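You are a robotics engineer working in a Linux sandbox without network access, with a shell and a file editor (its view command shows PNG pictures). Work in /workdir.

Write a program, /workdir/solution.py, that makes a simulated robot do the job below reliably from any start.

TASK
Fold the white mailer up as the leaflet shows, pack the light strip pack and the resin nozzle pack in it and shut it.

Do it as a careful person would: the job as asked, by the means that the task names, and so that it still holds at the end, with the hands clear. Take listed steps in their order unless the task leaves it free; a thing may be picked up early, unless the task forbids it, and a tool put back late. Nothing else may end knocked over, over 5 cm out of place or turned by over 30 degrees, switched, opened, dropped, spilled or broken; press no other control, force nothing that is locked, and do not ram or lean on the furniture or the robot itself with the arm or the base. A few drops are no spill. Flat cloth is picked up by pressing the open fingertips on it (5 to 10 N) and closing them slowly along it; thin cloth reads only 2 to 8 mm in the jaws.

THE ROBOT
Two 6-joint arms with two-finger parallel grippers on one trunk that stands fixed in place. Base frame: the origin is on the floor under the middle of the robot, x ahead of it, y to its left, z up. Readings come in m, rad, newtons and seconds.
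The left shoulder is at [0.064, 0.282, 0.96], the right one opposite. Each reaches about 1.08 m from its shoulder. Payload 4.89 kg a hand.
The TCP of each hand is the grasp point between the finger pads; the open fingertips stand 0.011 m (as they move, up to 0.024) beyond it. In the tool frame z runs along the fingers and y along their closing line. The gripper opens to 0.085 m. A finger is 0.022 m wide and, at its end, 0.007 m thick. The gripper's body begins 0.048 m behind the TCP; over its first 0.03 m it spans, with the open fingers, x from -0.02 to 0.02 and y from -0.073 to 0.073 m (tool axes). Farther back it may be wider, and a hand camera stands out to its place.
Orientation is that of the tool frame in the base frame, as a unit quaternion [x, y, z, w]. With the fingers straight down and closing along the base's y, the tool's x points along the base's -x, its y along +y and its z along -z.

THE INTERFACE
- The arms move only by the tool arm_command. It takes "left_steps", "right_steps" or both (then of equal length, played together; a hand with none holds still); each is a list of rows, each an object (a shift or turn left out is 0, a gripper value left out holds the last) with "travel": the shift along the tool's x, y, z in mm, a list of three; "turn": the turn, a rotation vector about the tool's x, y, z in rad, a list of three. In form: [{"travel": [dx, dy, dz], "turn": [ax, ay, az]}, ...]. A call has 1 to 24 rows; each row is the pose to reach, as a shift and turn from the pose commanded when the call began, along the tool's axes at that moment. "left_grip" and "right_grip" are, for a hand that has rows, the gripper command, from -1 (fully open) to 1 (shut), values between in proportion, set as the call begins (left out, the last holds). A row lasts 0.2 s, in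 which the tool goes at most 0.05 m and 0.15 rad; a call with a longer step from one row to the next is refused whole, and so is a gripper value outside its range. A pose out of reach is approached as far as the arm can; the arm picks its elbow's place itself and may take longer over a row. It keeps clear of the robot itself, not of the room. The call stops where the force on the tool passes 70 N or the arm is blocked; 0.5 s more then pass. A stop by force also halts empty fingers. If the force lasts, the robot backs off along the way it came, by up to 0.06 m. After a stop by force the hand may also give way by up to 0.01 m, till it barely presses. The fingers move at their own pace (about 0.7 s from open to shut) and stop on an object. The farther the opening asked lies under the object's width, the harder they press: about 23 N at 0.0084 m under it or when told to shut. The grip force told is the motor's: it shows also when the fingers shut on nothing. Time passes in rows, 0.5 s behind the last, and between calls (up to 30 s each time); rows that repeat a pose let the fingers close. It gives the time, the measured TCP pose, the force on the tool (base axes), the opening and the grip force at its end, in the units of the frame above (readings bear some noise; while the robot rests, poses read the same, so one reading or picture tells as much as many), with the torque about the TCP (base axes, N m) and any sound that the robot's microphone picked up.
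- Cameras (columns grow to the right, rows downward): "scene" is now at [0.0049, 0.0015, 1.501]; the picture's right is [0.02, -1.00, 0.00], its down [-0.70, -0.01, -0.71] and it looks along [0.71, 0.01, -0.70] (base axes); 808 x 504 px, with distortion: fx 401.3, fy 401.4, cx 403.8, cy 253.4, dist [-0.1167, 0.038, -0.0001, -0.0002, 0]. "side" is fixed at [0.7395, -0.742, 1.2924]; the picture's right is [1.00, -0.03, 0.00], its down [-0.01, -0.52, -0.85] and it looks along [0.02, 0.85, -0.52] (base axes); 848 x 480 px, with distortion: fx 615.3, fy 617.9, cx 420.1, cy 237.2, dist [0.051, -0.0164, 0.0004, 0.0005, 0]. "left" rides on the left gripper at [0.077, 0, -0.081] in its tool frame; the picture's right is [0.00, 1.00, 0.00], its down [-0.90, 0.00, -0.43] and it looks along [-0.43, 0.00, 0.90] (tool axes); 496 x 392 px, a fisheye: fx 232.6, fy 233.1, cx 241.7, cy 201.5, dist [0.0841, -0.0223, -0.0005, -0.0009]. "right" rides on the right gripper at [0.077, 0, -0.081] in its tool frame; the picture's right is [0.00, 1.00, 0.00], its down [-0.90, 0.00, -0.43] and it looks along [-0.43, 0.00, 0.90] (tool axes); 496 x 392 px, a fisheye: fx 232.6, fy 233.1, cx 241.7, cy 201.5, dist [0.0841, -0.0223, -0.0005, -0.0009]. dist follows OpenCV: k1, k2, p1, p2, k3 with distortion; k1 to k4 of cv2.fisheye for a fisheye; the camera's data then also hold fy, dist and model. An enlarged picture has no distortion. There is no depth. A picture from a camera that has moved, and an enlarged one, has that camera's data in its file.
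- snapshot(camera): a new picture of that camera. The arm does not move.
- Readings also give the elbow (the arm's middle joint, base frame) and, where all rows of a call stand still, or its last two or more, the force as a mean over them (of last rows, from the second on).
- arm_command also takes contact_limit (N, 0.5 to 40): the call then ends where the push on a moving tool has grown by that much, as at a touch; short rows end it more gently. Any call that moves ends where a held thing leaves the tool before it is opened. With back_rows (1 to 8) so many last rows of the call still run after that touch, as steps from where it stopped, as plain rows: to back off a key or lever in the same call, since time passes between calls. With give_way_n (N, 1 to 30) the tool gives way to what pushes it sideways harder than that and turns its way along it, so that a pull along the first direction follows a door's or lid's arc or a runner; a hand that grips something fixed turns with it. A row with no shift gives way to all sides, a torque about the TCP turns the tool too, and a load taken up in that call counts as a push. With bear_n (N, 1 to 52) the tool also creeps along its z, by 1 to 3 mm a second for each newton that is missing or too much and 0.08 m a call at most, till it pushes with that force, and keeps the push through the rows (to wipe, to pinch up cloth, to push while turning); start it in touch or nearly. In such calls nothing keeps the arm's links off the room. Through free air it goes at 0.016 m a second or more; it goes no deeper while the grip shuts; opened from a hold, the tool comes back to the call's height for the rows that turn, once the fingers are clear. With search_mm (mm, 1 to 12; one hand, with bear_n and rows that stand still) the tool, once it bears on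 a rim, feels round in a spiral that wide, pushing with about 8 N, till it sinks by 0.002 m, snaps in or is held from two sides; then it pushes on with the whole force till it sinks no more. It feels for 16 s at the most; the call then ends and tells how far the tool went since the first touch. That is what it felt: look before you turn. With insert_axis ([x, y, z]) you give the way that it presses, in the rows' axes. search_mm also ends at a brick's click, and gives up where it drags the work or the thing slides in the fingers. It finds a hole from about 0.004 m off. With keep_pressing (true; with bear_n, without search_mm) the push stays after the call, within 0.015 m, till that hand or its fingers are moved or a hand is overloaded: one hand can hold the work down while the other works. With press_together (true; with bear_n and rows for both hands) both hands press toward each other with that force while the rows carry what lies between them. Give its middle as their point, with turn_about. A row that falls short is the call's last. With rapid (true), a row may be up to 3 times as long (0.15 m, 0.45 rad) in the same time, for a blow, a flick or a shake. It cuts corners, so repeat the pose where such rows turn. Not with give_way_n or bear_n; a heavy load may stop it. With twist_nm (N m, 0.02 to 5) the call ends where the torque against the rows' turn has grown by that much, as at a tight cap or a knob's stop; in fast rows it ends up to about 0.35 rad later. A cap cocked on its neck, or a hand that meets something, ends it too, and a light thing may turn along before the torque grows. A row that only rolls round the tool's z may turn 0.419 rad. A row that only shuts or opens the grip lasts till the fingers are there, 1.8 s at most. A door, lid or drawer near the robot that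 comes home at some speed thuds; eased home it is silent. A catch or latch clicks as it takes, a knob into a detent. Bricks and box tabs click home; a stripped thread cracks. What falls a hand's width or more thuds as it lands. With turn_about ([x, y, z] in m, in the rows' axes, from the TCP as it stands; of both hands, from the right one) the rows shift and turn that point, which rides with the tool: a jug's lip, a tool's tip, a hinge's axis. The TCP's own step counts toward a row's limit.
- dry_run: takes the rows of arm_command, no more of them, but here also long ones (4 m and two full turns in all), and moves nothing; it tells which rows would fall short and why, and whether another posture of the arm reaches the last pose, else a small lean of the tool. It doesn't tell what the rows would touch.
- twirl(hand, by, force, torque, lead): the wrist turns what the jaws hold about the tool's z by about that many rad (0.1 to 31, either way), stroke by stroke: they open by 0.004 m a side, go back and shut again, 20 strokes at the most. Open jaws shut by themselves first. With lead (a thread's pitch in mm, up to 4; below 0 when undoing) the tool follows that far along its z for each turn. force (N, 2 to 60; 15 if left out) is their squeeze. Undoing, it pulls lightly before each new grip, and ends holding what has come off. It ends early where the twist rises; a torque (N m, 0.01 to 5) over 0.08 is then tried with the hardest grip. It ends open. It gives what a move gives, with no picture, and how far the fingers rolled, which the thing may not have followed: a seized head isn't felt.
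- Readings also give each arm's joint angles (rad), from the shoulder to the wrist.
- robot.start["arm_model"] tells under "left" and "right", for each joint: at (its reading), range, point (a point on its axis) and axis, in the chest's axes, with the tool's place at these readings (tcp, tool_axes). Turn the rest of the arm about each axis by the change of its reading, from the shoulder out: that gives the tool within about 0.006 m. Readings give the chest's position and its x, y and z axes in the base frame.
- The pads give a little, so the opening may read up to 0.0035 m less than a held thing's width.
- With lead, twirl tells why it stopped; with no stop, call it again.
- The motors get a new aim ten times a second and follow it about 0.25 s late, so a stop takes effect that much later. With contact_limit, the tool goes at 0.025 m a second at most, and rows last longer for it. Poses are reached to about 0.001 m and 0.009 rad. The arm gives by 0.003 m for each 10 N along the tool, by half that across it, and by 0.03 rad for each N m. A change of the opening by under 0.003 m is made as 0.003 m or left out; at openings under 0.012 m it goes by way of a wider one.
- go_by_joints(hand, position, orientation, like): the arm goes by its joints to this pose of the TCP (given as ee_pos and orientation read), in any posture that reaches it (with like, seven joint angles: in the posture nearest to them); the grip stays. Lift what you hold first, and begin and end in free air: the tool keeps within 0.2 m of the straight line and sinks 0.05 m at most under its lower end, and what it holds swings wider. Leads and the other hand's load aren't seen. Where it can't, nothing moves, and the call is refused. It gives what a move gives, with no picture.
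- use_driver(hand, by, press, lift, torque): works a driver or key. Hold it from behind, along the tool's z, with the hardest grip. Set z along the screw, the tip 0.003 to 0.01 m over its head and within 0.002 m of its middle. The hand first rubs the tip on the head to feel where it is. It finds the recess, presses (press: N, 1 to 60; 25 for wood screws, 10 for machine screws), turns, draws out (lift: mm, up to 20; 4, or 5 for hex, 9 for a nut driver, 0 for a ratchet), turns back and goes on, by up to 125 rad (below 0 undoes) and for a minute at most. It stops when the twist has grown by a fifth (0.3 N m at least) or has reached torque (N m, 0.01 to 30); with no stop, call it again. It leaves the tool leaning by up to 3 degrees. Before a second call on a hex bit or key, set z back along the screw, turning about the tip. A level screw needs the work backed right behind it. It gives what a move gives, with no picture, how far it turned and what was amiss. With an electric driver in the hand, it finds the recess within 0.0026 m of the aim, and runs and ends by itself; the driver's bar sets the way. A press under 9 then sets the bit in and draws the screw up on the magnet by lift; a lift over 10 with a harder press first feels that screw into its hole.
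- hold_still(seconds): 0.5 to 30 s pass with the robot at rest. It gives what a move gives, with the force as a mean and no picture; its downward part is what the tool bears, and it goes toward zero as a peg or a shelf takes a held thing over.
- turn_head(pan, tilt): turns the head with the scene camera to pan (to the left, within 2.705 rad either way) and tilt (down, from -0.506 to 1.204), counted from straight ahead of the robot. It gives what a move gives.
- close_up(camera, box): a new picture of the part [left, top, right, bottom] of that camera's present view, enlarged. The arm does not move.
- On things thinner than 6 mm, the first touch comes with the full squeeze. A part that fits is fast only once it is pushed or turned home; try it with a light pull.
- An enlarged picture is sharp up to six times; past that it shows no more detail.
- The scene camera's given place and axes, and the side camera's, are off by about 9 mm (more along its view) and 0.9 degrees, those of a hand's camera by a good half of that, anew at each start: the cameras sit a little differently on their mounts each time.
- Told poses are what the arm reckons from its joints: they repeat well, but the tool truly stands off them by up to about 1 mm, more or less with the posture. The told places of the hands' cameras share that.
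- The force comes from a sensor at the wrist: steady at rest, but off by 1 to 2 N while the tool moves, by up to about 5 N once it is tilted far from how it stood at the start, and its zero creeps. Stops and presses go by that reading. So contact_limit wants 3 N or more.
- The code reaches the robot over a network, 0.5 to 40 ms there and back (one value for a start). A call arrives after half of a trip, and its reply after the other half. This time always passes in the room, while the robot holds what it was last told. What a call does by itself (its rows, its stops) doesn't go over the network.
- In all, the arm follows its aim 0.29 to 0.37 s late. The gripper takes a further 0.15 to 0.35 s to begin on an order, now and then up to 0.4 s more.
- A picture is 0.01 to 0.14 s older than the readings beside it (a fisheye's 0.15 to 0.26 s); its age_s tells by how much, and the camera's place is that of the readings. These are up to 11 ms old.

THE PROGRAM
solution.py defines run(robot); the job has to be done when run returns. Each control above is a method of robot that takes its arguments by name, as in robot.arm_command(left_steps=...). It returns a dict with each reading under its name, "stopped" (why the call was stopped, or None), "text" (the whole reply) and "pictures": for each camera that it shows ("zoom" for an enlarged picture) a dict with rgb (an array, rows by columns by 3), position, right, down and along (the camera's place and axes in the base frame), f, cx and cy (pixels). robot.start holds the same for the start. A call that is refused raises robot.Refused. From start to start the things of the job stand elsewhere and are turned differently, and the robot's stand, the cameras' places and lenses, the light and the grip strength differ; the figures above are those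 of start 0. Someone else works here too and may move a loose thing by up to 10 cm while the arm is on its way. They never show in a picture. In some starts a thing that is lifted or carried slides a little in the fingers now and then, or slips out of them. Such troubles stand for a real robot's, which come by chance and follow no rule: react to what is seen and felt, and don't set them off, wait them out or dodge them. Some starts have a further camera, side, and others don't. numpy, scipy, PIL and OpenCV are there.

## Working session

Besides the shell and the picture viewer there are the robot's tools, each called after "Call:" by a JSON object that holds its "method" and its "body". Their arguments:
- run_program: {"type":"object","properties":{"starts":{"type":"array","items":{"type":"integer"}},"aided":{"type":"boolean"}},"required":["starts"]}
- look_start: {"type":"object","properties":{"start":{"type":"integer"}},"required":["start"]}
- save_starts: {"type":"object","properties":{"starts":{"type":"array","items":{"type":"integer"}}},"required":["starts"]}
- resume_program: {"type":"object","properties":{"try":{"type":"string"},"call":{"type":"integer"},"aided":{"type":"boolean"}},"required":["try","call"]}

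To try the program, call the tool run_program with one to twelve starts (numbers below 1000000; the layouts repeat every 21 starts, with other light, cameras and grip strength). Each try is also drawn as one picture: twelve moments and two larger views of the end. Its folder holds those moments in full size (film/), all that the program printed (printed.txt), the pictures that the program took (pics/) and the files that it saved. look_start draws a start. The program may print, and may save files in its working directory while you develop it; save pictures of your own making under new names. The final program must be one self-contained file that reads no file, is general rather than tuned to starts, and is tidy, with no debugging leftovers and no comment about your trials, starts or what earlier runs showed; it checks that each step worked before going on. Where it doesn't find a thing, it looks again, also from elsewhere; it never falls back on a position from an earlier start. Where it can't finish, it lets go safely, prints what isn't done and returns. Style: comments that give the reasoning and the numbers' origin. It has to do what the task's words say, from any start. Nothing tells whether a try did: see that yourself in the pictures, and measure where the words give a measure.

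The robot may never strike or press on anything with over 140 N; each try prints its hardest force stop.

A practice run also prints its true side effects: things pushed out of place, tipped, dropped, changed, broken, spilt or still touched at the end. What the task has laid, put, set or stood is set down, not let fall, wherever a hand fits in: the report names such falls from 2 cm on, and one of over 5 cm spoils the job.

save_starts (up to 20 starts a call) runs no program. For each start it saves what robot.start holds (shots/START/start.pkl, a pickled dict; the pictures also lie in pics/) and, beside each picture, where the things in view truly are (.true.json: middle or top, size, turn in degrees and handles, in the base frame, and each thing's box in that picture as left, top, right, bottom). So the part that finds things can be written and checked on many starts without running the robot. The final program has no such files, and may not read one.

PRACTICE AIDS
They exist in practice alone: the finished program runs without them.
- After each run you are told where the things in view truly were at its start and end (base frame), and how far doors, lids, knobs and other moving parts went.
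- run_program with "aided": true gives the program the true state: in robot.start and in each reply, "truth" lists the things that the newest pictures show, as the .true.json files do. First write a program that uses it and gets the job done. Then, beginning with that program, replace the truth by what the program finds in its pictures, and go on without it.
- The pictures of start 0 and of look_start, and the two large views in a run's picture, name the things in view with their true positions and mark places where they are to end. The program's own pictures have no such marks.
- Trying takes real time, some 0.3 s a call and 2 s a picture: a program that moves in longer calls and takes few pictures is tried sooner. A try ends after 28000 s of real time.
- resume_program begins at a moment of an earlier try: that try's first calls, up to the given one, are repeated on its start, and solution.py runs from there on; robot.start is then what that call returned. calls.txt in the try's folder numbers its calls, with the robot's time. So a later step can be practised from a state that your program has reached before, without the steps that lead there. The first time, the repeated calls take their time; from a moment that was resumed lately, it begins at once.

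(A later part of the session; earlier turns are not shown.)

```bash
cd /workdir; cat dev/aid.py dev/build.py dev/m1.py dev/m5.py dev/m6.py dev/m7.py dev/m8.py dev/fk.py dev/fake.py dev/vlib.py dev/camlib.py
```

```text
np.set_printoptions(precision=1, suppress=True, linewidth=200)
SHORT={'front wall':'front','back wall':'back','lid':'lid','tuck flap':'tuck'}
for s_,n_ in (('right ','R'),('left ','L')):
    for a_,b_ in (('front ear','fe'),('back ear','be'),('lid wing','wing'),('outer wall','out'),('wall top','top'),('inner wall','in')): SHORT[s_+a_]=n_+b_
def t_angles(r):
    return {SHORT.get(t['name'].replace('white mailer ',''),t['name']):t['now'] for t in r.get('truth',[]) if 'now' in t}
def t_thing(r,name='white mailer'):
    for t in r.get('truth',[]):
        if t['name']==name: return t
def t_frame(r):
    m=t_thing(r); return Frame([m['centre'][0]*1000,m['centre'][1]*1000,730],m['yaw'])
def _log(self,tag,side=RIGHT,box=None):
    H=self.hands; p,R=self.box.local_pose(H.pose(side),side); w=H.opening(side)
    F=self.box.axes.T@H.force(side)*[side,1,1]
    r=H.robot.close_up(camera='scene',box=box or self.view())
    m=t_thing(r); A=t_angles(r); self.A=A
    d='' if m is None else ' box %s %.0f t%s'%(self.box.local(np.array(m['centre'])*1000).round().astype(int),m['yaw']-self.box.yaw,m['tilt'])
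    old=getattr(self,'seen',{}); ch=' '.join(f'{k}={v:.0f}' for k,v in A.items() if abs(v-old.get(k,0))>=0.8)
    self.seen={**old,**{k:v for k,v in A.items() if abs(v-old.get(k,0))>=0.8}}
    print(f"{tag}: t={H.reply['time_s']:.0f}",(p+R@[0,0,tip_depth(w)]).round().astype(int),'F',F.round().astype(int),'w%.0f'%w+d,ch,flush=True)
    self.truth=r
def _view(self):
    c=self.hands.robot.snapshot(camera='scene')['pictures']['scene'] if not hasattr(self,'cam0') else self.cam0
    self.cam0=c
    P=self.box.point([0,10,50])/1000-c['position']; x=c['cx']+c['f']*(P@c['right'])/(P@c['along']); y=c['cy']+c['f']*(P@c['down'])/(P@c['along'])
    return [int(x-100),int(y-75),int(x+100),int(y+55)]
def _look(self):
    r=self.hands.robot.snapshot(camera='scene'); self.box=t_frame(r); self.A=t_angles(r); self.truth=r
Job.log=_log; Job.view=_view; Job.look=_look
_call=Hands.call
def _logged_call(self,rows,openings,options):
    why=_call(self,rows,openings,options)
    if 'ound' in self.reply['text'] or 'click' in self.reply['text']: print('   ',[l for l in self.reply['text'].split('\n') if 'ound' in l or 'click' in l])
    with open('calls.log','a') as f:
        extra=[l for l in self.reply['text'].split('\n') if not re.match(r'(left_|right_|time_s|chest|head|truth)',l)]
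        f.write('t=%.1f %s n=%d %s %s e=%s | %s\n'%(self.reply['time_s'],list(rows),len(next(iter(rows.values()))),openings,{k:v for k,v in options.items() if k!='insert_axis'},[(self.pose(s)[0]-self.aim[s][0]).round(1).tolist() for s in rows],' '.join(extra)[:400]))
    return why
Hands.call=_logged_call
def t_pack(j,name):
    r=j.hands.robot.snapshot(camera='scene'); t=t_thing(r,name)
    yaw=(t['yaw']-90+90+90)%180-90-90   # v axis along the pack, pointing away from the robot
    return Frame([t['centre'][0]*1000,t['centre'][1]*1000,730],yaw)
def t_packs(j):
    r=j.hands.robot.snapshot(camera='scene')
    print([(t['name'][:5],j.box.local(np.array(t['centre'])*1000).round(1).tolist(),t['yaw'],t['tilt']) for t in r['truth'] if t['name'].endswith('pack')])
import sys,glob
src=''.join(open(f).read() for f in sorted(glob.glob('/workdir/src/*.py')))
for f in sys.argv[1:]: src+=open('/workdir/dev/'+f).read()
open('/workdir/solution.py','w').write(src)
compile(src,'solution.py','exec')

def run(robot):
    j=Job(robot); j.look(); edge=585
    j.go(RIGHT,j.here(RIGHT,(0,0,10)))
    for k in range(3):
        goal=Frame([edge+25,-30,730],-90)
        if np.linalg.norm(goal.origin-j.box.origin)<3 and abs(goal.yaw-j.box.yaw)<1.5: break
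        j.hold(LEFT,0,50,attitude(),85,force=12,height=100)
        p=j.here(LEFT); j.box=goal
        j.bear(LEFT,12,p,step=10,still=3)
        j.let_go(LEFT); j.log('dragged',LEFT); j.look()
    j.crease_back(); j.look()
    j.front_wall(); j.look()
    j.back_wall()

def run(robot):
    j=Job(robot); j.look()
    j.front_wall(); j.look()
    j.hold(LEFT, 182, 12, attitude(out=5, spin=90), 50, force=30, height=150); j.look()
    j.back_wall(); j.look()
    j.ear(RIGHT,1); j.ear(RIGHT,-1)
    j.let_go(LEFT); j.go(LEFT,j.here(LEFT,(30,0,100)))
    j.hold(RIGHT, 182, 12, attitude(out=5, spin=90), 50, force=25, height=130); j.look()
    j.ear(LEFT,1); j.ear(LEFT,-1)
    j.let_go(RIGHT); j.go(RIGHT,j.here(RIGHT,(30,0,100)))
    side=RIGHT
    j.hold(-side,50,-8,attitude(out=12,spin=90),20,force=20,height=150); j.look()
    j.raise_side(side); j.look()
    j.roll_side(side); j.look()

def run(robot):
    j=Job(robot); j.look()
    j.go(LEFT,j.here(LEFT,(150,0,0)))
    j.pick(t_pack(j,'light strip pack')); j.place(19); j.look(); j.nudge(); 
    j.pick(t_pack(j,'resin nozzle pack')); t_packs(j); j.look(); j.place(-20); j.go(RIGHT,j.here(RIGHT,(220,0,50))); t_packs(j); j.look()
    j.hold_tuck(LEFT,j.A['lid']); j.look(); j.wing(RIGHT); j.drop_tuck(LEFT); j.look()
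    j.hold_tuck(RIGHT,j.A.get('lid',-8)); j.look(); j.wing(LEFT)

def run(robot):
    j=Job(robot); j.look()
    j.hold_rim(LEFT); j.bend_tuck(RIGHT); j.shut(RIGHT)
    j.go(RIGHT,j.here(RIGHT,(200,0,100))); j.let_go(LEFT); j.go(LEFT,j.here(LEFT,(150,0,100))); j.hands.wait(20); j.log('end')

def run(robot):
    import pickle
    j=Job(robot); j.look(); H=j.hands; b=j.box; out={'truth':j.truth['truth'],'views':[]}
    W=Frame([0,0,730],-90); j.box=W
    park=(np.array([490.,540,260]),attitude())
    H.move({s:[W.pose(park,s)] for s in HAND},still=2)
    r=robot.snapshot(camera='scene'); out['scene']=r['pictures']['scene']; out['truth']=r['truth']
    j.box=b; out['zoom']=robot.close_up(camera='scene',box=[int(x) for x in np.array(j.view())+[-10,-5,10,15]])['pictures']['zoom']
    c=b.point([0,46,0]); side=LEFT if c[1]>0 else RIGHT
    j.box=Frame(c,-90)
    for u,v,spin in ((-40,-10,-75),(10,-90,0),(70,-40,75)):
        j.go(side,(np.array([u,v,170.]),attitude(spin=spin)),still=2)
        r=robot.snapshot(camera=HAND[side]); out['views'].append(r['pictures'][HAND[side]])
    out['truth2']=r['truth']
    pickle.dump(out,open('cal.pkl','wb'))
import sys; sys.path.insert(0,'/workdir/dev')
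import fake
ns=fake.load()
for c in eval(sys.argv[2]) if len(sys.argv)>2 else ((705,-115),):
    print(c); j=ns['Job'](fake.Fake()); j.box=ns['Frame']([*c,730],-90); j.hands.robot.job=j; BOX=dict(front=89,back=89,**{s+k:90 for s in 'LR' for k in ('fe','be','out','top','in')}); exec(sys.argv[1],{**ns,'j':j,'BOX':BOX})
"""Kinematic stand-in: checks reach, joint limits and the gap between the arms."""
import numpy as np, sys
sys.path.insert(0,'/workdir/dev')
import geo
from scipy.spatial.transform import Rotation as Rot
class Fake:
    Refused=Exception
    def __init__(s):
        s.q={h:geo.q0(h) for h in ('left','right')}; s.p={h:geo.fk(h,s.q[h])[:2] for h in s.q}; s.w={h:85. for h in s.q}
        s.start=s.rep(None); s.stat()
    def stat(s): s.gap=1e9; s.err=0; s.lim=9; s.sing=9; s.rows=0; s.hit={}
    def rep(s,why):
        d={'stopped':why,'text':''}
        for h in s.q:
            d[h+'_ee_pos']=s.p[h][0].tolist(); d[h+'_orientation']=Rot.from_matrix(s.p[h][1]).as_quat().tolist()
            d[h+'_grip_width']=s.w[h]/1000; d[h+'_ft_force']=[0,0,0]; d[h+'_grip_force']=0; d[h+'_joint angles']=np.insert(s.q[h],2,0).tolist()
        return d
    def hold_still(s,seconds): return s.rep(None)
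    def arm_command(s,**k):
        hs=[h for h in s.q if h+'_steps' in k]; p0=dict(s.p); n=len(k[hs[0]+'_steps']); why=None
        for h in hs:
            if h+'_grip' in k: s.w[h]=(1-k[h+'_grip'])*42.5
        if 'contact_limit' in k: n=(n+1)//2; why="stopped in row %d: as much as was asked; row's line"%n
        for i in range(n):
            for h in hs:
                r=k[h+'_steps'][i]; p=p0[h][0]+p0[h][1]@np.array(r['travel'])/1000; R=p0[h][1]@Rot.from_rotvec(r['turn']).as_matrix()
                assert np.linalg.norm(p-s.p[h][0])<0.05 and np.linalg.norm(Rot.from_matrix(R@s.p[h][1].T).as_rotvec())<0.15
                s.p[h]=(p,R); s.q[h],e,l=geo.ik(h,p,R,s.q[h]); s.err=max(s.err,e); s.lim=min(s.lim,l); s.sing=min(s.sing,abs(np.sin(s.q[h][4])))
            s.rows+=1
            j=getattr(s,'job',None)
            if j is not None and getattr(j,'A',None) is not None:
                for h in hs:
                    for d,pn,part,pt in geo.clear(j.box.local(s.p[h][0]*1000),j.box.axes.T@s.p[h][1],s.w[h],j.A,5):
                        key=h[0]+':'+pn+'/'+part
                        if d<s.hit.get(key,(9,))[0]: s.hit[key]=(d,pt)
            if i%2==0 or i==n-1: s.gap=min(s.gap,geo.hands_gap(s.q['left'],s.w['left'],s.q['right'],s.w['right']))
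        return s.rep(why)
def load():
    import glob
    ns={}; exec(''.join(open(f).read() for f in sorted(glob.glob('/workdir/src/*.py'))),ns)
    def log(self,tag,side=1,box=None):
        r=self.hands.robot; print('  %-14s gap %4.0f err %4.1f lim %.2f sing %.2f elbow %.2f %.2f'%(tag,r.gap,r.err*1000,r.lim,r.sing,r.q['left'][2],r.q['right'][2]),' '.join('%s=%.0f'%(k,v[0]) for k,v in r.hit.items())); r.stat()
    ns['Job'].log=log; ns['Job'].look=lambda s:None
    return ns
import sys,glob,pickle,json,time,numpy as np,cv2
sys.path.insert(0,'/workdir/dev')
exec(''.join(open(f).read() for f in sorted(glob.glob('/workdir/src/*.py'))))
np.set_printoptions(precision=2,suppress=True,linewidth=200)
def overlay(cam,m,k=1.0,reach=2):
    im=cv2.resize(cam.picture['rgb'][...,::-1],None,fx=k,fy=k,interpolation=cv2.INTER_CUBIC).copy()
    sh,f,px,st=m.edges(cam); off,s=find_steps(cam,px[sh],st[sh],reach)
    for p,q in zip(px[sh],s): cv2.circle(im,tuple(int(v) for v in np.round(((p+0.5)*k-0.5)*8)),10,(0,200,0) if q>0.5 else (0,0,255),-1,cv2.LINE_AA,3)
    return im
def true_frame(T):
    # averages all flat panel centres for finer resolution
    m=[t for t in T if t['name']=='white mailer'][0]; c=np.array(m['centre'])*1000
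    loc={'inner wall':(183.0,0),'wall top':(150.6,0),'outer wall':(117.6,0)}
    P=[(0,0)];Q=[c[:2]]
    for t in T:
        n=t['name'].replace('white mailer ','')
        if abs(t.get('now',9))>2: continue
        p={'front wall':(0,-83.6),'back wall':(0,83.6),'lid':(0,165.35),'tuck flap':(0,243.9)}.get(n)
        for k,v in loc.items():
            if n.endswith(k): p=(v[0]*(1 if n.startswith('right') else -1),0)
        if p: P.append(p);Q.append(np.array(t['centre'][:2])*1000)
    P=np.array(P,float)@[1,1j];Q=np.array(Q)@[1,1j]
    if len(P)<3: return Frame([*c[:2],730],m['yaw'])
    r=((Q-Q.mean())*(P-P.mean()).conj()).sum(); r/=abs(r); o=Q.mean()-r*P.mean()
    return Frame([o.real,o.imag,730],np.degrees(np.angle(r)))
import numpy as np, json, cv2
def loadpic(path):
    c=json.load(open(path+'.json'))
    c={k:(np.array(v) if isinstance(v,list) else v) for k,v in c.items()}
    c['rgb']=cv2.imread(path+'.png')[...,::-1].copy()
    return c
def proj(c,P):
    P=np.asarray(P,float)-c['position']
    X,Y,Z=P@c['right'],P@c['down'],P@c['along']
    fy=c.get('fy',c['f']); d=c.get('dist')
    if c.get('model')=='fisheye':
        r=np.hypot(X,Y)+1e-12; th=np.arctan2(r,Z); t2=th*th
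        k=th*(1+d[0]*t2+d[1]*t2**2+d[2]*t2**3+d[3]*t2**4)/r
        return np.stack([c['cx']+c['f']*X*k,c['cy']+fy*Y*k],-1)
    x,y=X/Z,Y/Z
    if d is not None:
        r2=x*x+y*y;k=1+d[0]*r2+d[1]*r2*r2
        x,y=x*k+2*d[2]*x*y+d[3]*(r2+2*x*x),y*k+d[2]*(r2+2*y*y)+2*d[3]*x*y
    return np.stack([c['cx']+c['f']*x,c['cy']+fy*y],-1)
```

```bash
cd /workdir; cat dev/geo.py; ls runs; ls shots/0 shots/0/pics; cat shots/0/pics/*scene.true.json | head -80
```

```text
import numpy as np, cv2, pickle
from scipy.spatial.transform import Rotation as Rot
from scipy.spatial import ConvexHull, cKDTree
def _r(ax,a): return Rot.from_rotvec(np.asarray(ax,float)*a).as_matrix()
def mx(P): return [(-u,v) for u,v in P]
def my(P): return [(u,-v) for u,v in P]
def sym(P): return P+mx(P)[::-1]
EAR=[(84.8,57.2),(130.3,57.3),(134.2,61.3),(134.2,94.7),(109.3,109),(84.8,111.6)]
WING=[(77.1,114.5),(88.7,118),(100.6,125.8),(114.5,141.6),(126.5,160),(126.5,193.2),(77.1,210.3)]
OUT=[(88.2,-54),(93,-55.4),(147.1,-55.4),(147.1,55.4),(93,55.4),(88.2,54)]
TOP=[(147.1,-51.5),(154.1,-51.5),(154.1,51.5),(147.1,51.5)]
INN=[(154.1,-51.5),(210.1,-48.2),(210.1,48.2),(154.1,51.5)]
PAN={'base':(None,None,None,[(-88.2,-54),(88.2,-54),(88.2,54),(-88.2,54)]),
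 'front':('base',(0,-54),(-1,0),sym([(84.8,-54),(84.8,-113.2)])),
 'back':('base',(0,54),(1,0),sym([(84.8,54),(84.8,113.2)])),
 'lid':('back',(0,113.2),(1,0),sym([(77.1,113.2),(77.1,217.5)])),
 'tuck':('lid',(0,217.5),(1,0),sym([(72.2,217.5),(72.2,250),(66.3,264.4),(52,270.3)]))}
for s,n in ((1,'R'),(-1,'L')):
    f=(lambda P:P) if s>0 else mx
    PAN[n+'fe']=('front',(s*84.8,0),(0,-s),f(my(EAR))); PAN[n+'be']=('back',(s*84.8,0),(0,-s),f(EAR))
    PAN[n+'wing']=('lid',(s*77.1,0),(0,-s),f(WING)); PAN[n+'out']=('base',(s*88.2,0),(0,-s),f(OUT))
    PAN[n+'top']=(n+'out',(s*147.1,0),(0,-s),f(TOP)); PAN[n+'in']=(n+'top',(s*154.1,0),(0,-s),f(INN))
def frames(A):
    T={'base':(np.eye(3),np.array([0,0,1.4]))}
    for n,(par,p,ax,_) in PAN.items():
        if par is None: continue
        R,t=T[par]; Q=_r((*ax,0),np.radians(A.get(n,0))); p=np.array([*p,0.])
        T[n]=(R@Q,t+R@(p-Q@p))
    return T
def poly_sdf(P,Q):
    P=np.asarray(P,float); a=P; b=np.roll(P,-1,0); e=b-a
    w=Q[:,None,:]-a; t=np.clip((w*e).sum(-1)/(e*e).sum(-1),0,1)
    d=np.linalg.norm(w-t[...,None]*e,axis=-1).min(1)
    cr=e[:,0]*w[...,1]-e[:,1]*w[...,0]
    return np.where((cr>=0).all(1)|(cr<=0).all(1),-d,d)
def panel_dist(n,T,X):
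    R,t=T[n]; L=(X-t)@R; a=poly_sdf(PAN[n][3],L[:,:2]); b=np.abs(L[:,2])-1.4
    return np.hypot(np.maximum(a,0),np.maximum(b,0))+np.minimum(np.maximum(a,b),0)
def boxv(x,y,z): return np.array([(a,b,c) for a in x for b in y for c in z],float)
def prism(yz,hx): return np.array([(s*hx,y,z) for y,z in yz for s in (-1,1)],float)
def bar(a,b,r,hx): return prism([(p[0]+r*np.cos(t),p[1]+r*np.sin(t)) for p in (a,b) for t in np.arange(8)*np.pi/4],hx)
def tipz(w): return -77.5+np.sqrt(57.5**2-(w/2-5.6)**2)+44.3
def grip_parts(w):
    G={}; tz=tipz(w); h=w/2
    ang=np.arcsin((37-0)/57.5)-np.arcsin((h-5.6)/57.5)
    kn=np.array([30.6,-83.5])+31.8*np.array([np.cos(ang-0.13),np.sin(ang-0.13)])
    for s,n in ((1,'+'),(-1,'-')):
        m=np.array([1,s,1.])
        G['pad'+n]=boxv((-11,11),(h,h+6.5),(tz-37.5,tz))*m
        G['backing'+n]=prism([(h+6,tz-6),(h+10,tz-6),(h+12.5,tz-10),(h+12.5,tz-38),(h+6,tz-38)],7.5)*m
        G['follower'+n]=bar((h+7.6,tz-44.3),(h+25.6,tz-50.8),6,14)*m
        G['link'+n]=bar((13.2,-77.5),(h+7.6,tz-44.3),6,17.5)*m
        G['coupler'+n]=bar(kn,(h+25.6,tz-50.8),6,15)*m
        G['driver'+n]=bar((30.6,-83.5),kn,7,6)*m
    G['palm']=prism([(-22,-48.5),(22,-48.5),(41,-78),(37,-100),(-37,-100),(-41,-78)],19.5)
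    cyl=lambda r,z0,z1:np.array([(r*np.cos(t),r*np.sin(t),z) for t in np.arange(16)*np.pi/8 for z in (z0,z1)])
    G['body']=cyl(38,-98,-190)
    G['box']=boxv((-54,-31),(-14,14),(-120,-81))
    G['cam']=np.array([(x,y,z) for x,z in ((63,-92),(86,-82),(97,-105),(74,-116)) for y in (-13,13)],float)
    G['stalk']=np.array([(x,y,z) for x,z in ((36,-126),(36,-116),(72,-110),(70,-100)) for y in (-5,5)],float)
    return G
def surf(Vs,d):
    H=ConvexHull(Vs); out=[]
    for tri in H.simplices:
        a,b,c=Vs[tri]; n=int(max(np.linalg.norm(b-a),np.linalg.norm(c-a),np.linalg.norm(c-b))/d)+1
        out+=[a+(b-a)*i/n+(c-a)*j/n for i in range(n+1) for j in range(n+1-i)]
    out=np.array(out); _,i=np.unique(np.round(out/(d*0.6)),axis=0,return_index=True)
    return np.vstack([out[i],Vs])
_c={}
def grip_cloud(w):
    w=int(round(w))
    if w not in _c:
        G=grip_parts(w); P=[surf(v,2.5 if k[:3] in('pad','bac') else 4 if k!='body' else 8) for k,v in G.items()]
        _c[w]=(np.vstack(P),np.concatenate([[k]*len(p) for k,p in zip(G,P)]))
    return _c[w]
def clear(p,R,w,A,lim=8,skip=()):
    """p: TCP in mailer frame mm. returns list of (dist,panel,part,point)"""
    C,N=grip_cloud(w); X=p+C@R.T; T=frames(A); out=[]
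    for n in PAN:
        if n in skip: continue
        d=panel_dist(n,T,X); i=d.argmin()
        if d[i]<lim:
            out.append((round(d[i],1),n,str(N[i]),np.round(X[i]).astype(int).tolist()))
            m=~np.char.startswith(N,'pad')&~np.char.startswith(N,'backing')
            if not m[i]:
                j=np.where(m)[0][d[m].argmin()]
                if d[j]<lim: out.append((round(d[j],1),n,str(N[j]),np.round(X[j]).astype(int).tolist()))
    i=X[:,2].argmin()
    if X[i,2]<lim: out.append((round(X[i,2],1),'table',str(N[i]),[]))
    return [(float(a),*b) for a,*b in sorted(out)]
# ---- arms
AM=pickle.load(open('/workdir/shots/0/start.pkl','rb'))['arm_model']
JI=[0,1,3,4,5,6]
def fk(h,q):
    m=AM[h]; R=np.eye(3); t=np.array([0,0,0.96]); pts=[];axs=[]
    for k,j in enumerate(JI):
        p=np.array(m['point'][j]); a=np.array(m['axis'][j]); a=a/np.linalg.norm(a)
        pts.append(t+R@p); axs.append(R@a)
        Q=_r(a,q[k]-m['at'][j]); t=t+R@(p-Q@p); R=R@Q
    return t+R@np.array(m['tcp']),R@np.array(m['tool_axes']).T,np.array(pts),np.array(axs)
def q0(h): return np.array(AM[h]['at'])[JI]
def ik(h,p,R,q=None):
    q=(q0(h) if q is None else q).copy()
    for it in range(200):
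        P,Q,pts,axs=fk(h,q); e=np.r_[p-P,Rot.from_matrix(R@Q.T).as_rotvec()*0.3]
        if np.linalg.norm(e)<1e-4: break
        J=np.vstack([np.cross(axs,P-pts).T,axs.T*0.3]); dq=J.T@np.linalg.solve(J@J.T+1e-4*np.eye(6),e)
        q+=dq*min(1,0.2/np.abs(dq).max())
    rg=np.array(AM[h]['range'])[JI]
    return q,np.linalg.norm(e),np.minimum(q-rg[:,0],rg[:,1]-q).min()
def capsules(h,q):
    P,Q,p,a=fk(h,q); n=a[3]*np.sign(np.dot(p[4]-p[3],a[3])); z=Q[:,2]; w3=p[5]-z*0.1; f=(w3-p[4])/0.1
    return [(p[2],p[3],0.042),(p[3]-n*0.055,p[4]-n*0.06,0.042),(p[4]-f*0.058,p[4]+f*0.05,0.042),(w3-z*0.058,p[5]+z*0.04,0.042)]
def arm_cloud(h,q,w):
    P,Q,_,_=fk(h,q); C,N=grip_cloud(w); X=[P+C[::3]@Q.T/1000]; r=[np.zeros(len(X[0]))]
    for a,b,rr in capsules(h,q): X.append(np.linspace(a,b,25)); r.append(np.full(25,rr))
    return np.vstack(X),np.concatenate(r)
def hands_gap(ql,wl,qr,wr):
    A,ra=arm_cloud('left',ql,wl); B,rb=arm_cloud('right',qr,wr)
    from scipy.spatial.distance import cdist
    return (cdist(A,B)-ra[:,None]-rb).min()*1000
def draw(A,hands,az=-30,el=30,sz=420,sc=1.0,ctr=(0,20,70)):
    az,el=np.radians([az,el]); d=np.array([np.sin(-az)*np.cos(el),np.cos(az)*np.cos(el),-np.sin(el)])
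    r=np.cross(d,[0,0,1.]); r/=np.linalg.norm(r); dn=np.cross(d,r); M=np.array([r,dn,d])
    im=np.full((sz,sz,3),90,'u1'); zb=np.full((sz,sz),1e9); T=frames(A)
    def hull(Vs,col):
        H=ConvexHull(Vs); S=(Vs-ctr)@M.T*sc+[sz/2,sz/2,0]
        for tri,eq in zip(H.simplices,H.equations):
            if eq[:3]@d>-1e-3: continue
            t=S[tri]; m=np.zeros((sz,sz),'u1'); cv2.fillConvexPoly(m,np.round(t[:,:2]*16).astype('i4'),1,8,4)
            ys,xs=np.nonzero(m); n=M@eq[:3]; z=t[0,2]-(n[0]*(xs-t[0,0])+n[1]*(ys-t[0,1]))/n[2]; z=np.clip(z,t[:,2].min(),t[:,2].max())
            k=z<zb[ys,xs]; zb[ys[k],xs[k]]=z[k]; im[ys[k],xs[k]]=np.array(col)*(0.6+0.4*eq[:3]@np.array([0.3,-0.5,0.81]))
    for i,(n,v) in enumerate(PAN.items()):
        R,t=T[n]; hull(np.array([(a,b,c) for a,b in v[3] for c in (-1.4,1.4)])@R.T+t,(255,255-(i%3)*15,255-(i%4)*15))
    for (p,R,w),col in zip(hands,((90,140,255),(255,160,90))):
        for k,v in grip_parts(w).items(): hull(p+v@R.T,col)
    return im
001_start0
003_start18
004_start0
005_start0
006_start18
007_start18
008_start18
009_start18
010_start18
011_start18
012_start18
013_start18
014_start18
015_start18
016_start18
017_start18
018_start18
019_start18
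020_start18
021_start18
022_start18
023_start18
024_start18
025_start18
026_start18
027_start18
028_start18
029_start18
030_start18
031_start18
032_start18
033_start18
034_start18
035_start18
036_start18
037_start1
037_start11
037_start14
037_start4
037_start8
037_start9
shots/0:
pics
start.pkl

shots/0/pics:
000_left.json
000_left.png
000_left.true.json
000_right.json
000_right.png
000_right.true.json
000_scene.json
000_scene.png
000_scene.true.json
000_side.json
000_side.png
000_side.true.json
{"time_s": 0.0, "things": [{"name": "white mailer", "centre": [0.756, 0.07, 0.731], "size": [0.176, 0.108, 0.003], "yaw": -129.0, "tilt": 0, "foot_top_z": [0.73, 0.733], "box": [343, 237, 419, 291]}, {"name": "light strip pack", "centre": [0.754, -0.207, 0.738], "size": [0.084, 0.048, 0.017], "yaw": -160.0, "tilt": 0, "foot_top_z": [0.73, 0.747], "box": [470, 247, 502, 277]}, {"name": "white mailer inside", "top": [0.759, 0.067, 0.733], "size": [0.132, 0.081], "yaw": -129.0}, {"name": "resin nozzle pack", "centre": [0.916, -0.22, 0.738], "size": [0.084, 0.048, 0.017], "yaw": -143.0, "tilt": 0, "foot_top_z": [0.73, 0.747], "box": [466, 210, 499, 236]}, {"name": "white mailer left front ear", "centre": [0.759, 0.206, 0.731], "handles": [[0.774, 0.218, 0.731]], "moves": "turns", "axis": [0.78, -0.62, 0.0], "pivot": [0.743, 0.189, 0.731], "now": -0.0, "shut_open": [90.0, 0.0], "box": [319, 251, 342, 270]}, {"name": "white mailer front wall", "centre": [0.691, 0.122, 0.731], "moves": "turns", "axis": [0.62, 0.78, 0.0], "pivot": [0.714, 0.104, 0.731], "now": 0.0, "shut_open": [90.0, 0.0], "box": [327, 258, 391, 304]}, {"name": "white mailer right inner wall", "centre": [0.642, -0.073, 0.731], "handles": [[0.629, -0.09, 0.731]], "moves": "turns", "axis": [-0.78, 0.62, 0.0], "pivot": [0.66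, -0.051, 0.731], "now": 0.0, "shut_open": [90.0, 0.0], "box": [414, 278, 457, 314]}, {"name": "duster", "centre": [0.836, 0.466, 0.746], "corners": [[0.773, 0.348, 0.744], [0.84, 0.351, 0.754], [0.897, 0.544, 0.733], [0.791, 0.57, 0.733]], "top_z": 0.786, "own_corners": [[0.791, 0.57, 0.733], [0.886, 0.51, 0.733], [0.779, 0.372, 0.733], [0.861, 0.462, 0.747]], "lies_open": 0.27, "box": [204, 217, 287, 257]}, {"name": "white mailer left wall top", "centre": [0.85, 0.188, 0.731], "moves": "turns", "axis": [0.78, -0.62, 0.0], "pivot": [0.848, 0.185, 0.731], "now": 0.0, "shut_open": [90.0, 0.0], "box": [327, 228, 354, 247]}, {"name": "white mailer left outer wall", "centre": [0.83, 0.162, 0.731], "moves": "turns", "axis": [0.78, -0.62, 0.0], "pivot": [0.811, 0.139, 0.731], "now": -0.0, "shut_open": [90.0, 0.0], "box": [327, 228, 369, 258]}, {"name": "white mailer left inner wall", "centre": [0.87, 0.213, 0.731], "handles": [[0.883, 0.23, 0.731]], "moves": "turns", "axis": [0.78, -0.62, 0.0], "pivot": [0.852, 0.19, 0.731], "now": 0.0, "shut_open": [90.0, 0.0], "box": [314, 220, 352, 246]}, {"name": "white mailer right lid wing", "centre": [0.824, -0.111, 0.731], "handles": [[0.82, -0.133, 0.731]], "moves": "turns", "axis": [-0.78, 0.62, 0.0], "pivot": [0.836, -0.092, 0.731], "now": 0.0, "shut_open": [90.0, 0.0], "box": [430, 233, 461, 253]}, {"name": "white mailer right back ear", "centre": [0.753, -0.066, 0.731], "handles": [[0.738, -0.078, 0.731]], "moves": "turns", "axis": [-0.78, 0.62, 0.0], "pivot": [0.769, -0.049, 0.731], "now": 0.0, "shut_open": [90.0, 0.0], "box": [419, 253, 443, 273]}, {"name": "white mailer right wall top", "centre": [0.662, -0.048, 0.731], "moves": "turns", "axis": [-0.78, 0.62, 0.0], "pivot": [0.664, -0.045, 0.731], "now": 0.0, "shut_open": [90.0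, 0.0], "box": [412, 277, 438, 303]}, {"name": "white mailer right outer wall", "centre": [0.683, -0.022, 0.731], "moves": "turns", "axis": [-0.78, 0.62, 0.0], "pivot": [0.701, 0.001, 0.731], "now": -0.0, "shut_open": [90.0, 0.0], "box": [392, 266, 437, 303]}, {"name": "white mailer right front ear", "centre": [0.624, 0.036, 0.731], "handles": [[0.616, 0.019, 0.731]], "moves": "turns", "axis": [-0.78, 0.62, 0.0], "pivot": [0.637, 0.056, 0.731], "now": -0.0, "shut_open": [90.0, 0.0], "box": [376, 291, 405, 310]}]}
```

View /workdir/start0/pics/000_scene.png

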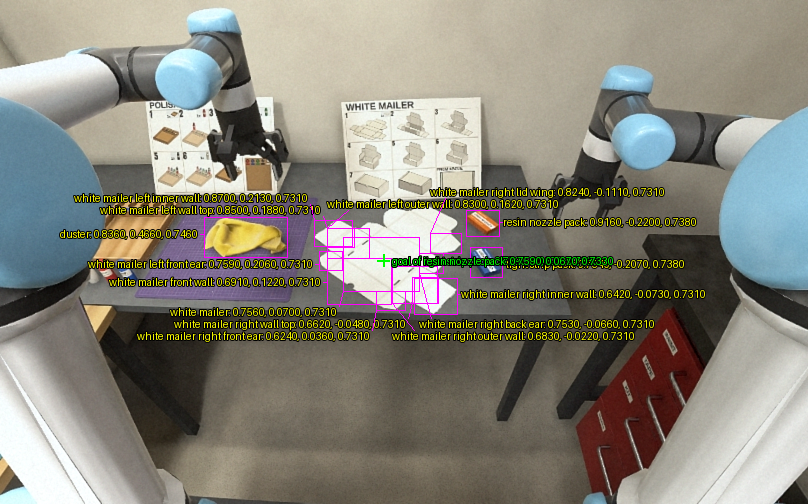

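```bash
cd /workdir; ls pics | head -50; ls runs/036_start18 runs/036_start18/pics | head -60; cat runs/033_start18/printed.txt runs/035_start18/printed.txt runs/036_start18/printed.txt
```

```text
a.png
leaf.png
rect.png
starts0.png
starts1.png
starts2.png
tops.png
runs/036_start18:
calls.log
calls.txt
film
film.png
pics
printed.txt
solution.py

runs/036_start18/pics:
445_zoom.json
445_zoom.png
446_scene.json
446_scene.png
451_scene.json
451_scene.png
452_zoom.json
452_zoom.png
454_zoom.json
454_zoom.png
459_zoom.json
459_zoom.png
463_zoom.json
463_zoom.png
465_zoom.json
465_zoom.png
468_zoom.json
468_zoom.png
470_zoom.json
470_zoom.png
473_zoom.json
473_zoom.png
475_zoom.json
475_zoom.png
478_zoom.json
478_zoom.png
480_zoom.json
480_zoom.png
487_zoom.json
487_zoom.png
down: t=430 [70 17 22] F [ 4 -1 10] w41 box [0 0 1] 0 t0 Lin=45 Lout=90 Ltop=100 Lbe=90 Rin=93 Lfe=90 Rout=90 Rfe=90 Rtop=86 Rbe=90 front=89 back=88
22: t=432 [76 18 20] F [-7  1  7] w24 box [2 0 1] 0 t0 Lin=67 Lout=89 Ltop=95
loose: t=434 [83 18 22] F [-6 -1 -2] w13 box [ 1 -1  1] 0 t0 Lin=106 Ltop=70
touch: t=435 [83 18 22] F [-5  1  0] w13 box [ 1 -1  1] 0 t0 
w 9.3 g4.0: t=437 [84 18 22] F [-4  0  0] w10 box [ 1 -1  1] 0 t0 Lin=109 Lout=90
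bear: t=440 [84 18 13] F [-1 -4 18] w10 box [ 1 -1  1] 0 t0 
    ['heard: click, click']
w 8.5 g4.0: t=445 [84 17 11] F [-2 -2  5] w10 box [ 1 -1  1] 0 t0 Lin=89 Ltop=92
bear: t=448 [84 17 11] F [ 0 -4 22] w10 box [ 1 -1  1] 0 t0 
w 10.0 g0.1: t=453 [84 18 11] F [-2 -2  5] w10 box [ 1 -1  1] 0 t0 back=89
bear: t=456 [84 17 10] F [-2 -3 22] w10 box [1 0 1] 0 t0 
w 9.0 g2.9: t=461 [84 18 11] F [-2 -1  4] w10 box [1 0 1] 0 t0 
bear: t=464 [84 18 11] F [-1 -1 23] w10 box [1 0 1] 0 t0 
carried: t=480 [200 -77 150] F [ 0 -1  1] w20 box [0 0 1] 0 t0 Ltop=89 Lin=90 lid=-15 Rwing=7
grip 47.6 4.4: t=492 [218 164   9] F [0 0 0] w48 box [0 0 1] 0 t0 Ltop=89 Rwing=7 Lout=90 Lin=90 Lfe=90 Rbe=90 Rout=90 Rtop=86 Rin=93 Rfe=90 back=89
lifted [ 0.7 -0.3 -1.7]: t=494 [218 164  34] F [ 0  1 -2] w48 box [0 0 1] 0 t0 lid=-15
set down: t=504 [19  7 11] F [0 0 0] w48 box [0 0 1] 0 t0 front=89
placed: t=508 [19  6 83] F [ 0  0 -1] w54 box [0 0 1] 0 t0 
nudged: t=518 [235  -8 110] F [ 0  0 -1] w0 box [2 0 1] 0 t0 
grip 47.6 3.8: t=527 [317 194  10] F [ 1 -2  1] w48 box [2 0 1] 0 t0 
lifted [-1.5 -1.1 -0.2]: t=529 [317 195  35] F [ 1 -1  0] w48 box [2 0 1] 0 t0 
[('light', [46.0, 4.0, 11.0], -179.0, 0), ('resin', [320.0, 193.0, 33.0], 66.0, 0)]
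set down: t=541 [-20   7  13] F [0 0 0] w48 box [0 0 1] 0 t0 
placed: t=545 [-20   6  84] F [ 0 -1 -2] w54 box [0 0 1] 0 t0 
[('light', [44.0, 4.0, 11.0], -179.0, 0), ('resin', [-21.0, 3.0, 11.0], 0.0, 0)]
tuck held: t=556 [-20  90 181] F [-1  0  2] w3 box [ 0 11  2] 0 t0 tuck=13 lid=-13
lid upright: t=560 [-20  55 184] F [ 0  1 11] w3 box [ 0 -1  1] 0 t0 tuck=2 lid=-3 back=91
wing 90: t=571 [ 84  27 113] F [ 4 -2  0] w0 box [0 0 1] 0 t0 Rwing=89
wing over: t=586 [ 41  26 114] F [ 2 -4 -1] w0 box [0 0 1] 0 t0 Rwing=147
wing rests: t=590 [165  22 134] F [ 2 -3  2] w0 box [0 0 1] 0 t0 Rwing=88
tuck held: t=605 [-20  79 180] F [0 0 1] w3 box [0 9 1] 0 t0 tuck=9 lid=-10
lid upright: t=609 [-20  55 182] F [ 0  1 11] w3 box [ 0 -1  1] 0 t0 tuck=2 lid=-3
wing 90: t=620 [ 85  27 114] F [4 2 1] w0 box [0 0 1] 0 t0 Lwing=88
wing over: t=634 [ 41  25 115] F [ 1 -1  2] w0 box [0 0 1] 0 t0 Lwing=148
wing rests: t=639 [164  21 135] F [2 0 2] w0 box [0 0 1] 0 t0 Lwing=88
rim held: t=648 [93 -2 58] F [ 1 -1 20] w72 box [0 0 1] 0 t0 Ltop=89 tuck=2 Lout=90 Lin=90 Lfe=90 Lwing=88 lid=-3 front=90 back=91 Rwing=88 Rtop=86 Rin=93
tuck bent: t=654 [-20  71 161] F [-1  4  8] w3 box [0 0 1] 0 t0 tuck=102 lid=-19 back=90 Rbe=90
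tuck rests: t=672 [-20  28 212] F [ 1  0 -3] w24 box [0 0 1] 0 t0 tuck=49 lid=-11
tuck down: t=679 [  0  25 146] F [ 0 -2  6] w34 box [0 0 1] 0 t0 tuck=114 lid=12 back=91
lid 40: t=682 [  0 -13 117] F [ 0 -1  6] w35 box [0 0 1] 0 t0 tuck=108 lid=38
lid 56: t=685 [  0 -25  96] F [ 1 -1  2] w35 box [0 0 1] 0 t0 lid=55 Rfe=90
lid 68: t=687 [ -1 -32  79] F [1 0 0] w35 box [0 0 1] 0 t0 tuck=107 lid=67
pivot: t=691 [  0 -32  85] F [0 0 2] w34 box [0 0 1] 0 t0 tuck=104 lid=69
lid 86: t=693 [  0 -36  69] F [ 0 -1  3] w34 box [0 0 1] 0 t0 lid=84 tuck=95 Rwing=89
lid home: t=706 [  0 -36  60] F [0 1 3] w34 box [0 0 1] 0 t0 lid=92 tuck=88
lid free: t=708 [  0 -36  85] F [0 0 0] w34 box [0 0 1] 0 t0 
end: t=734 [200 -36 184] F [1 0 0] w34 box [1 0 1] 0 t0 Rout=90
```

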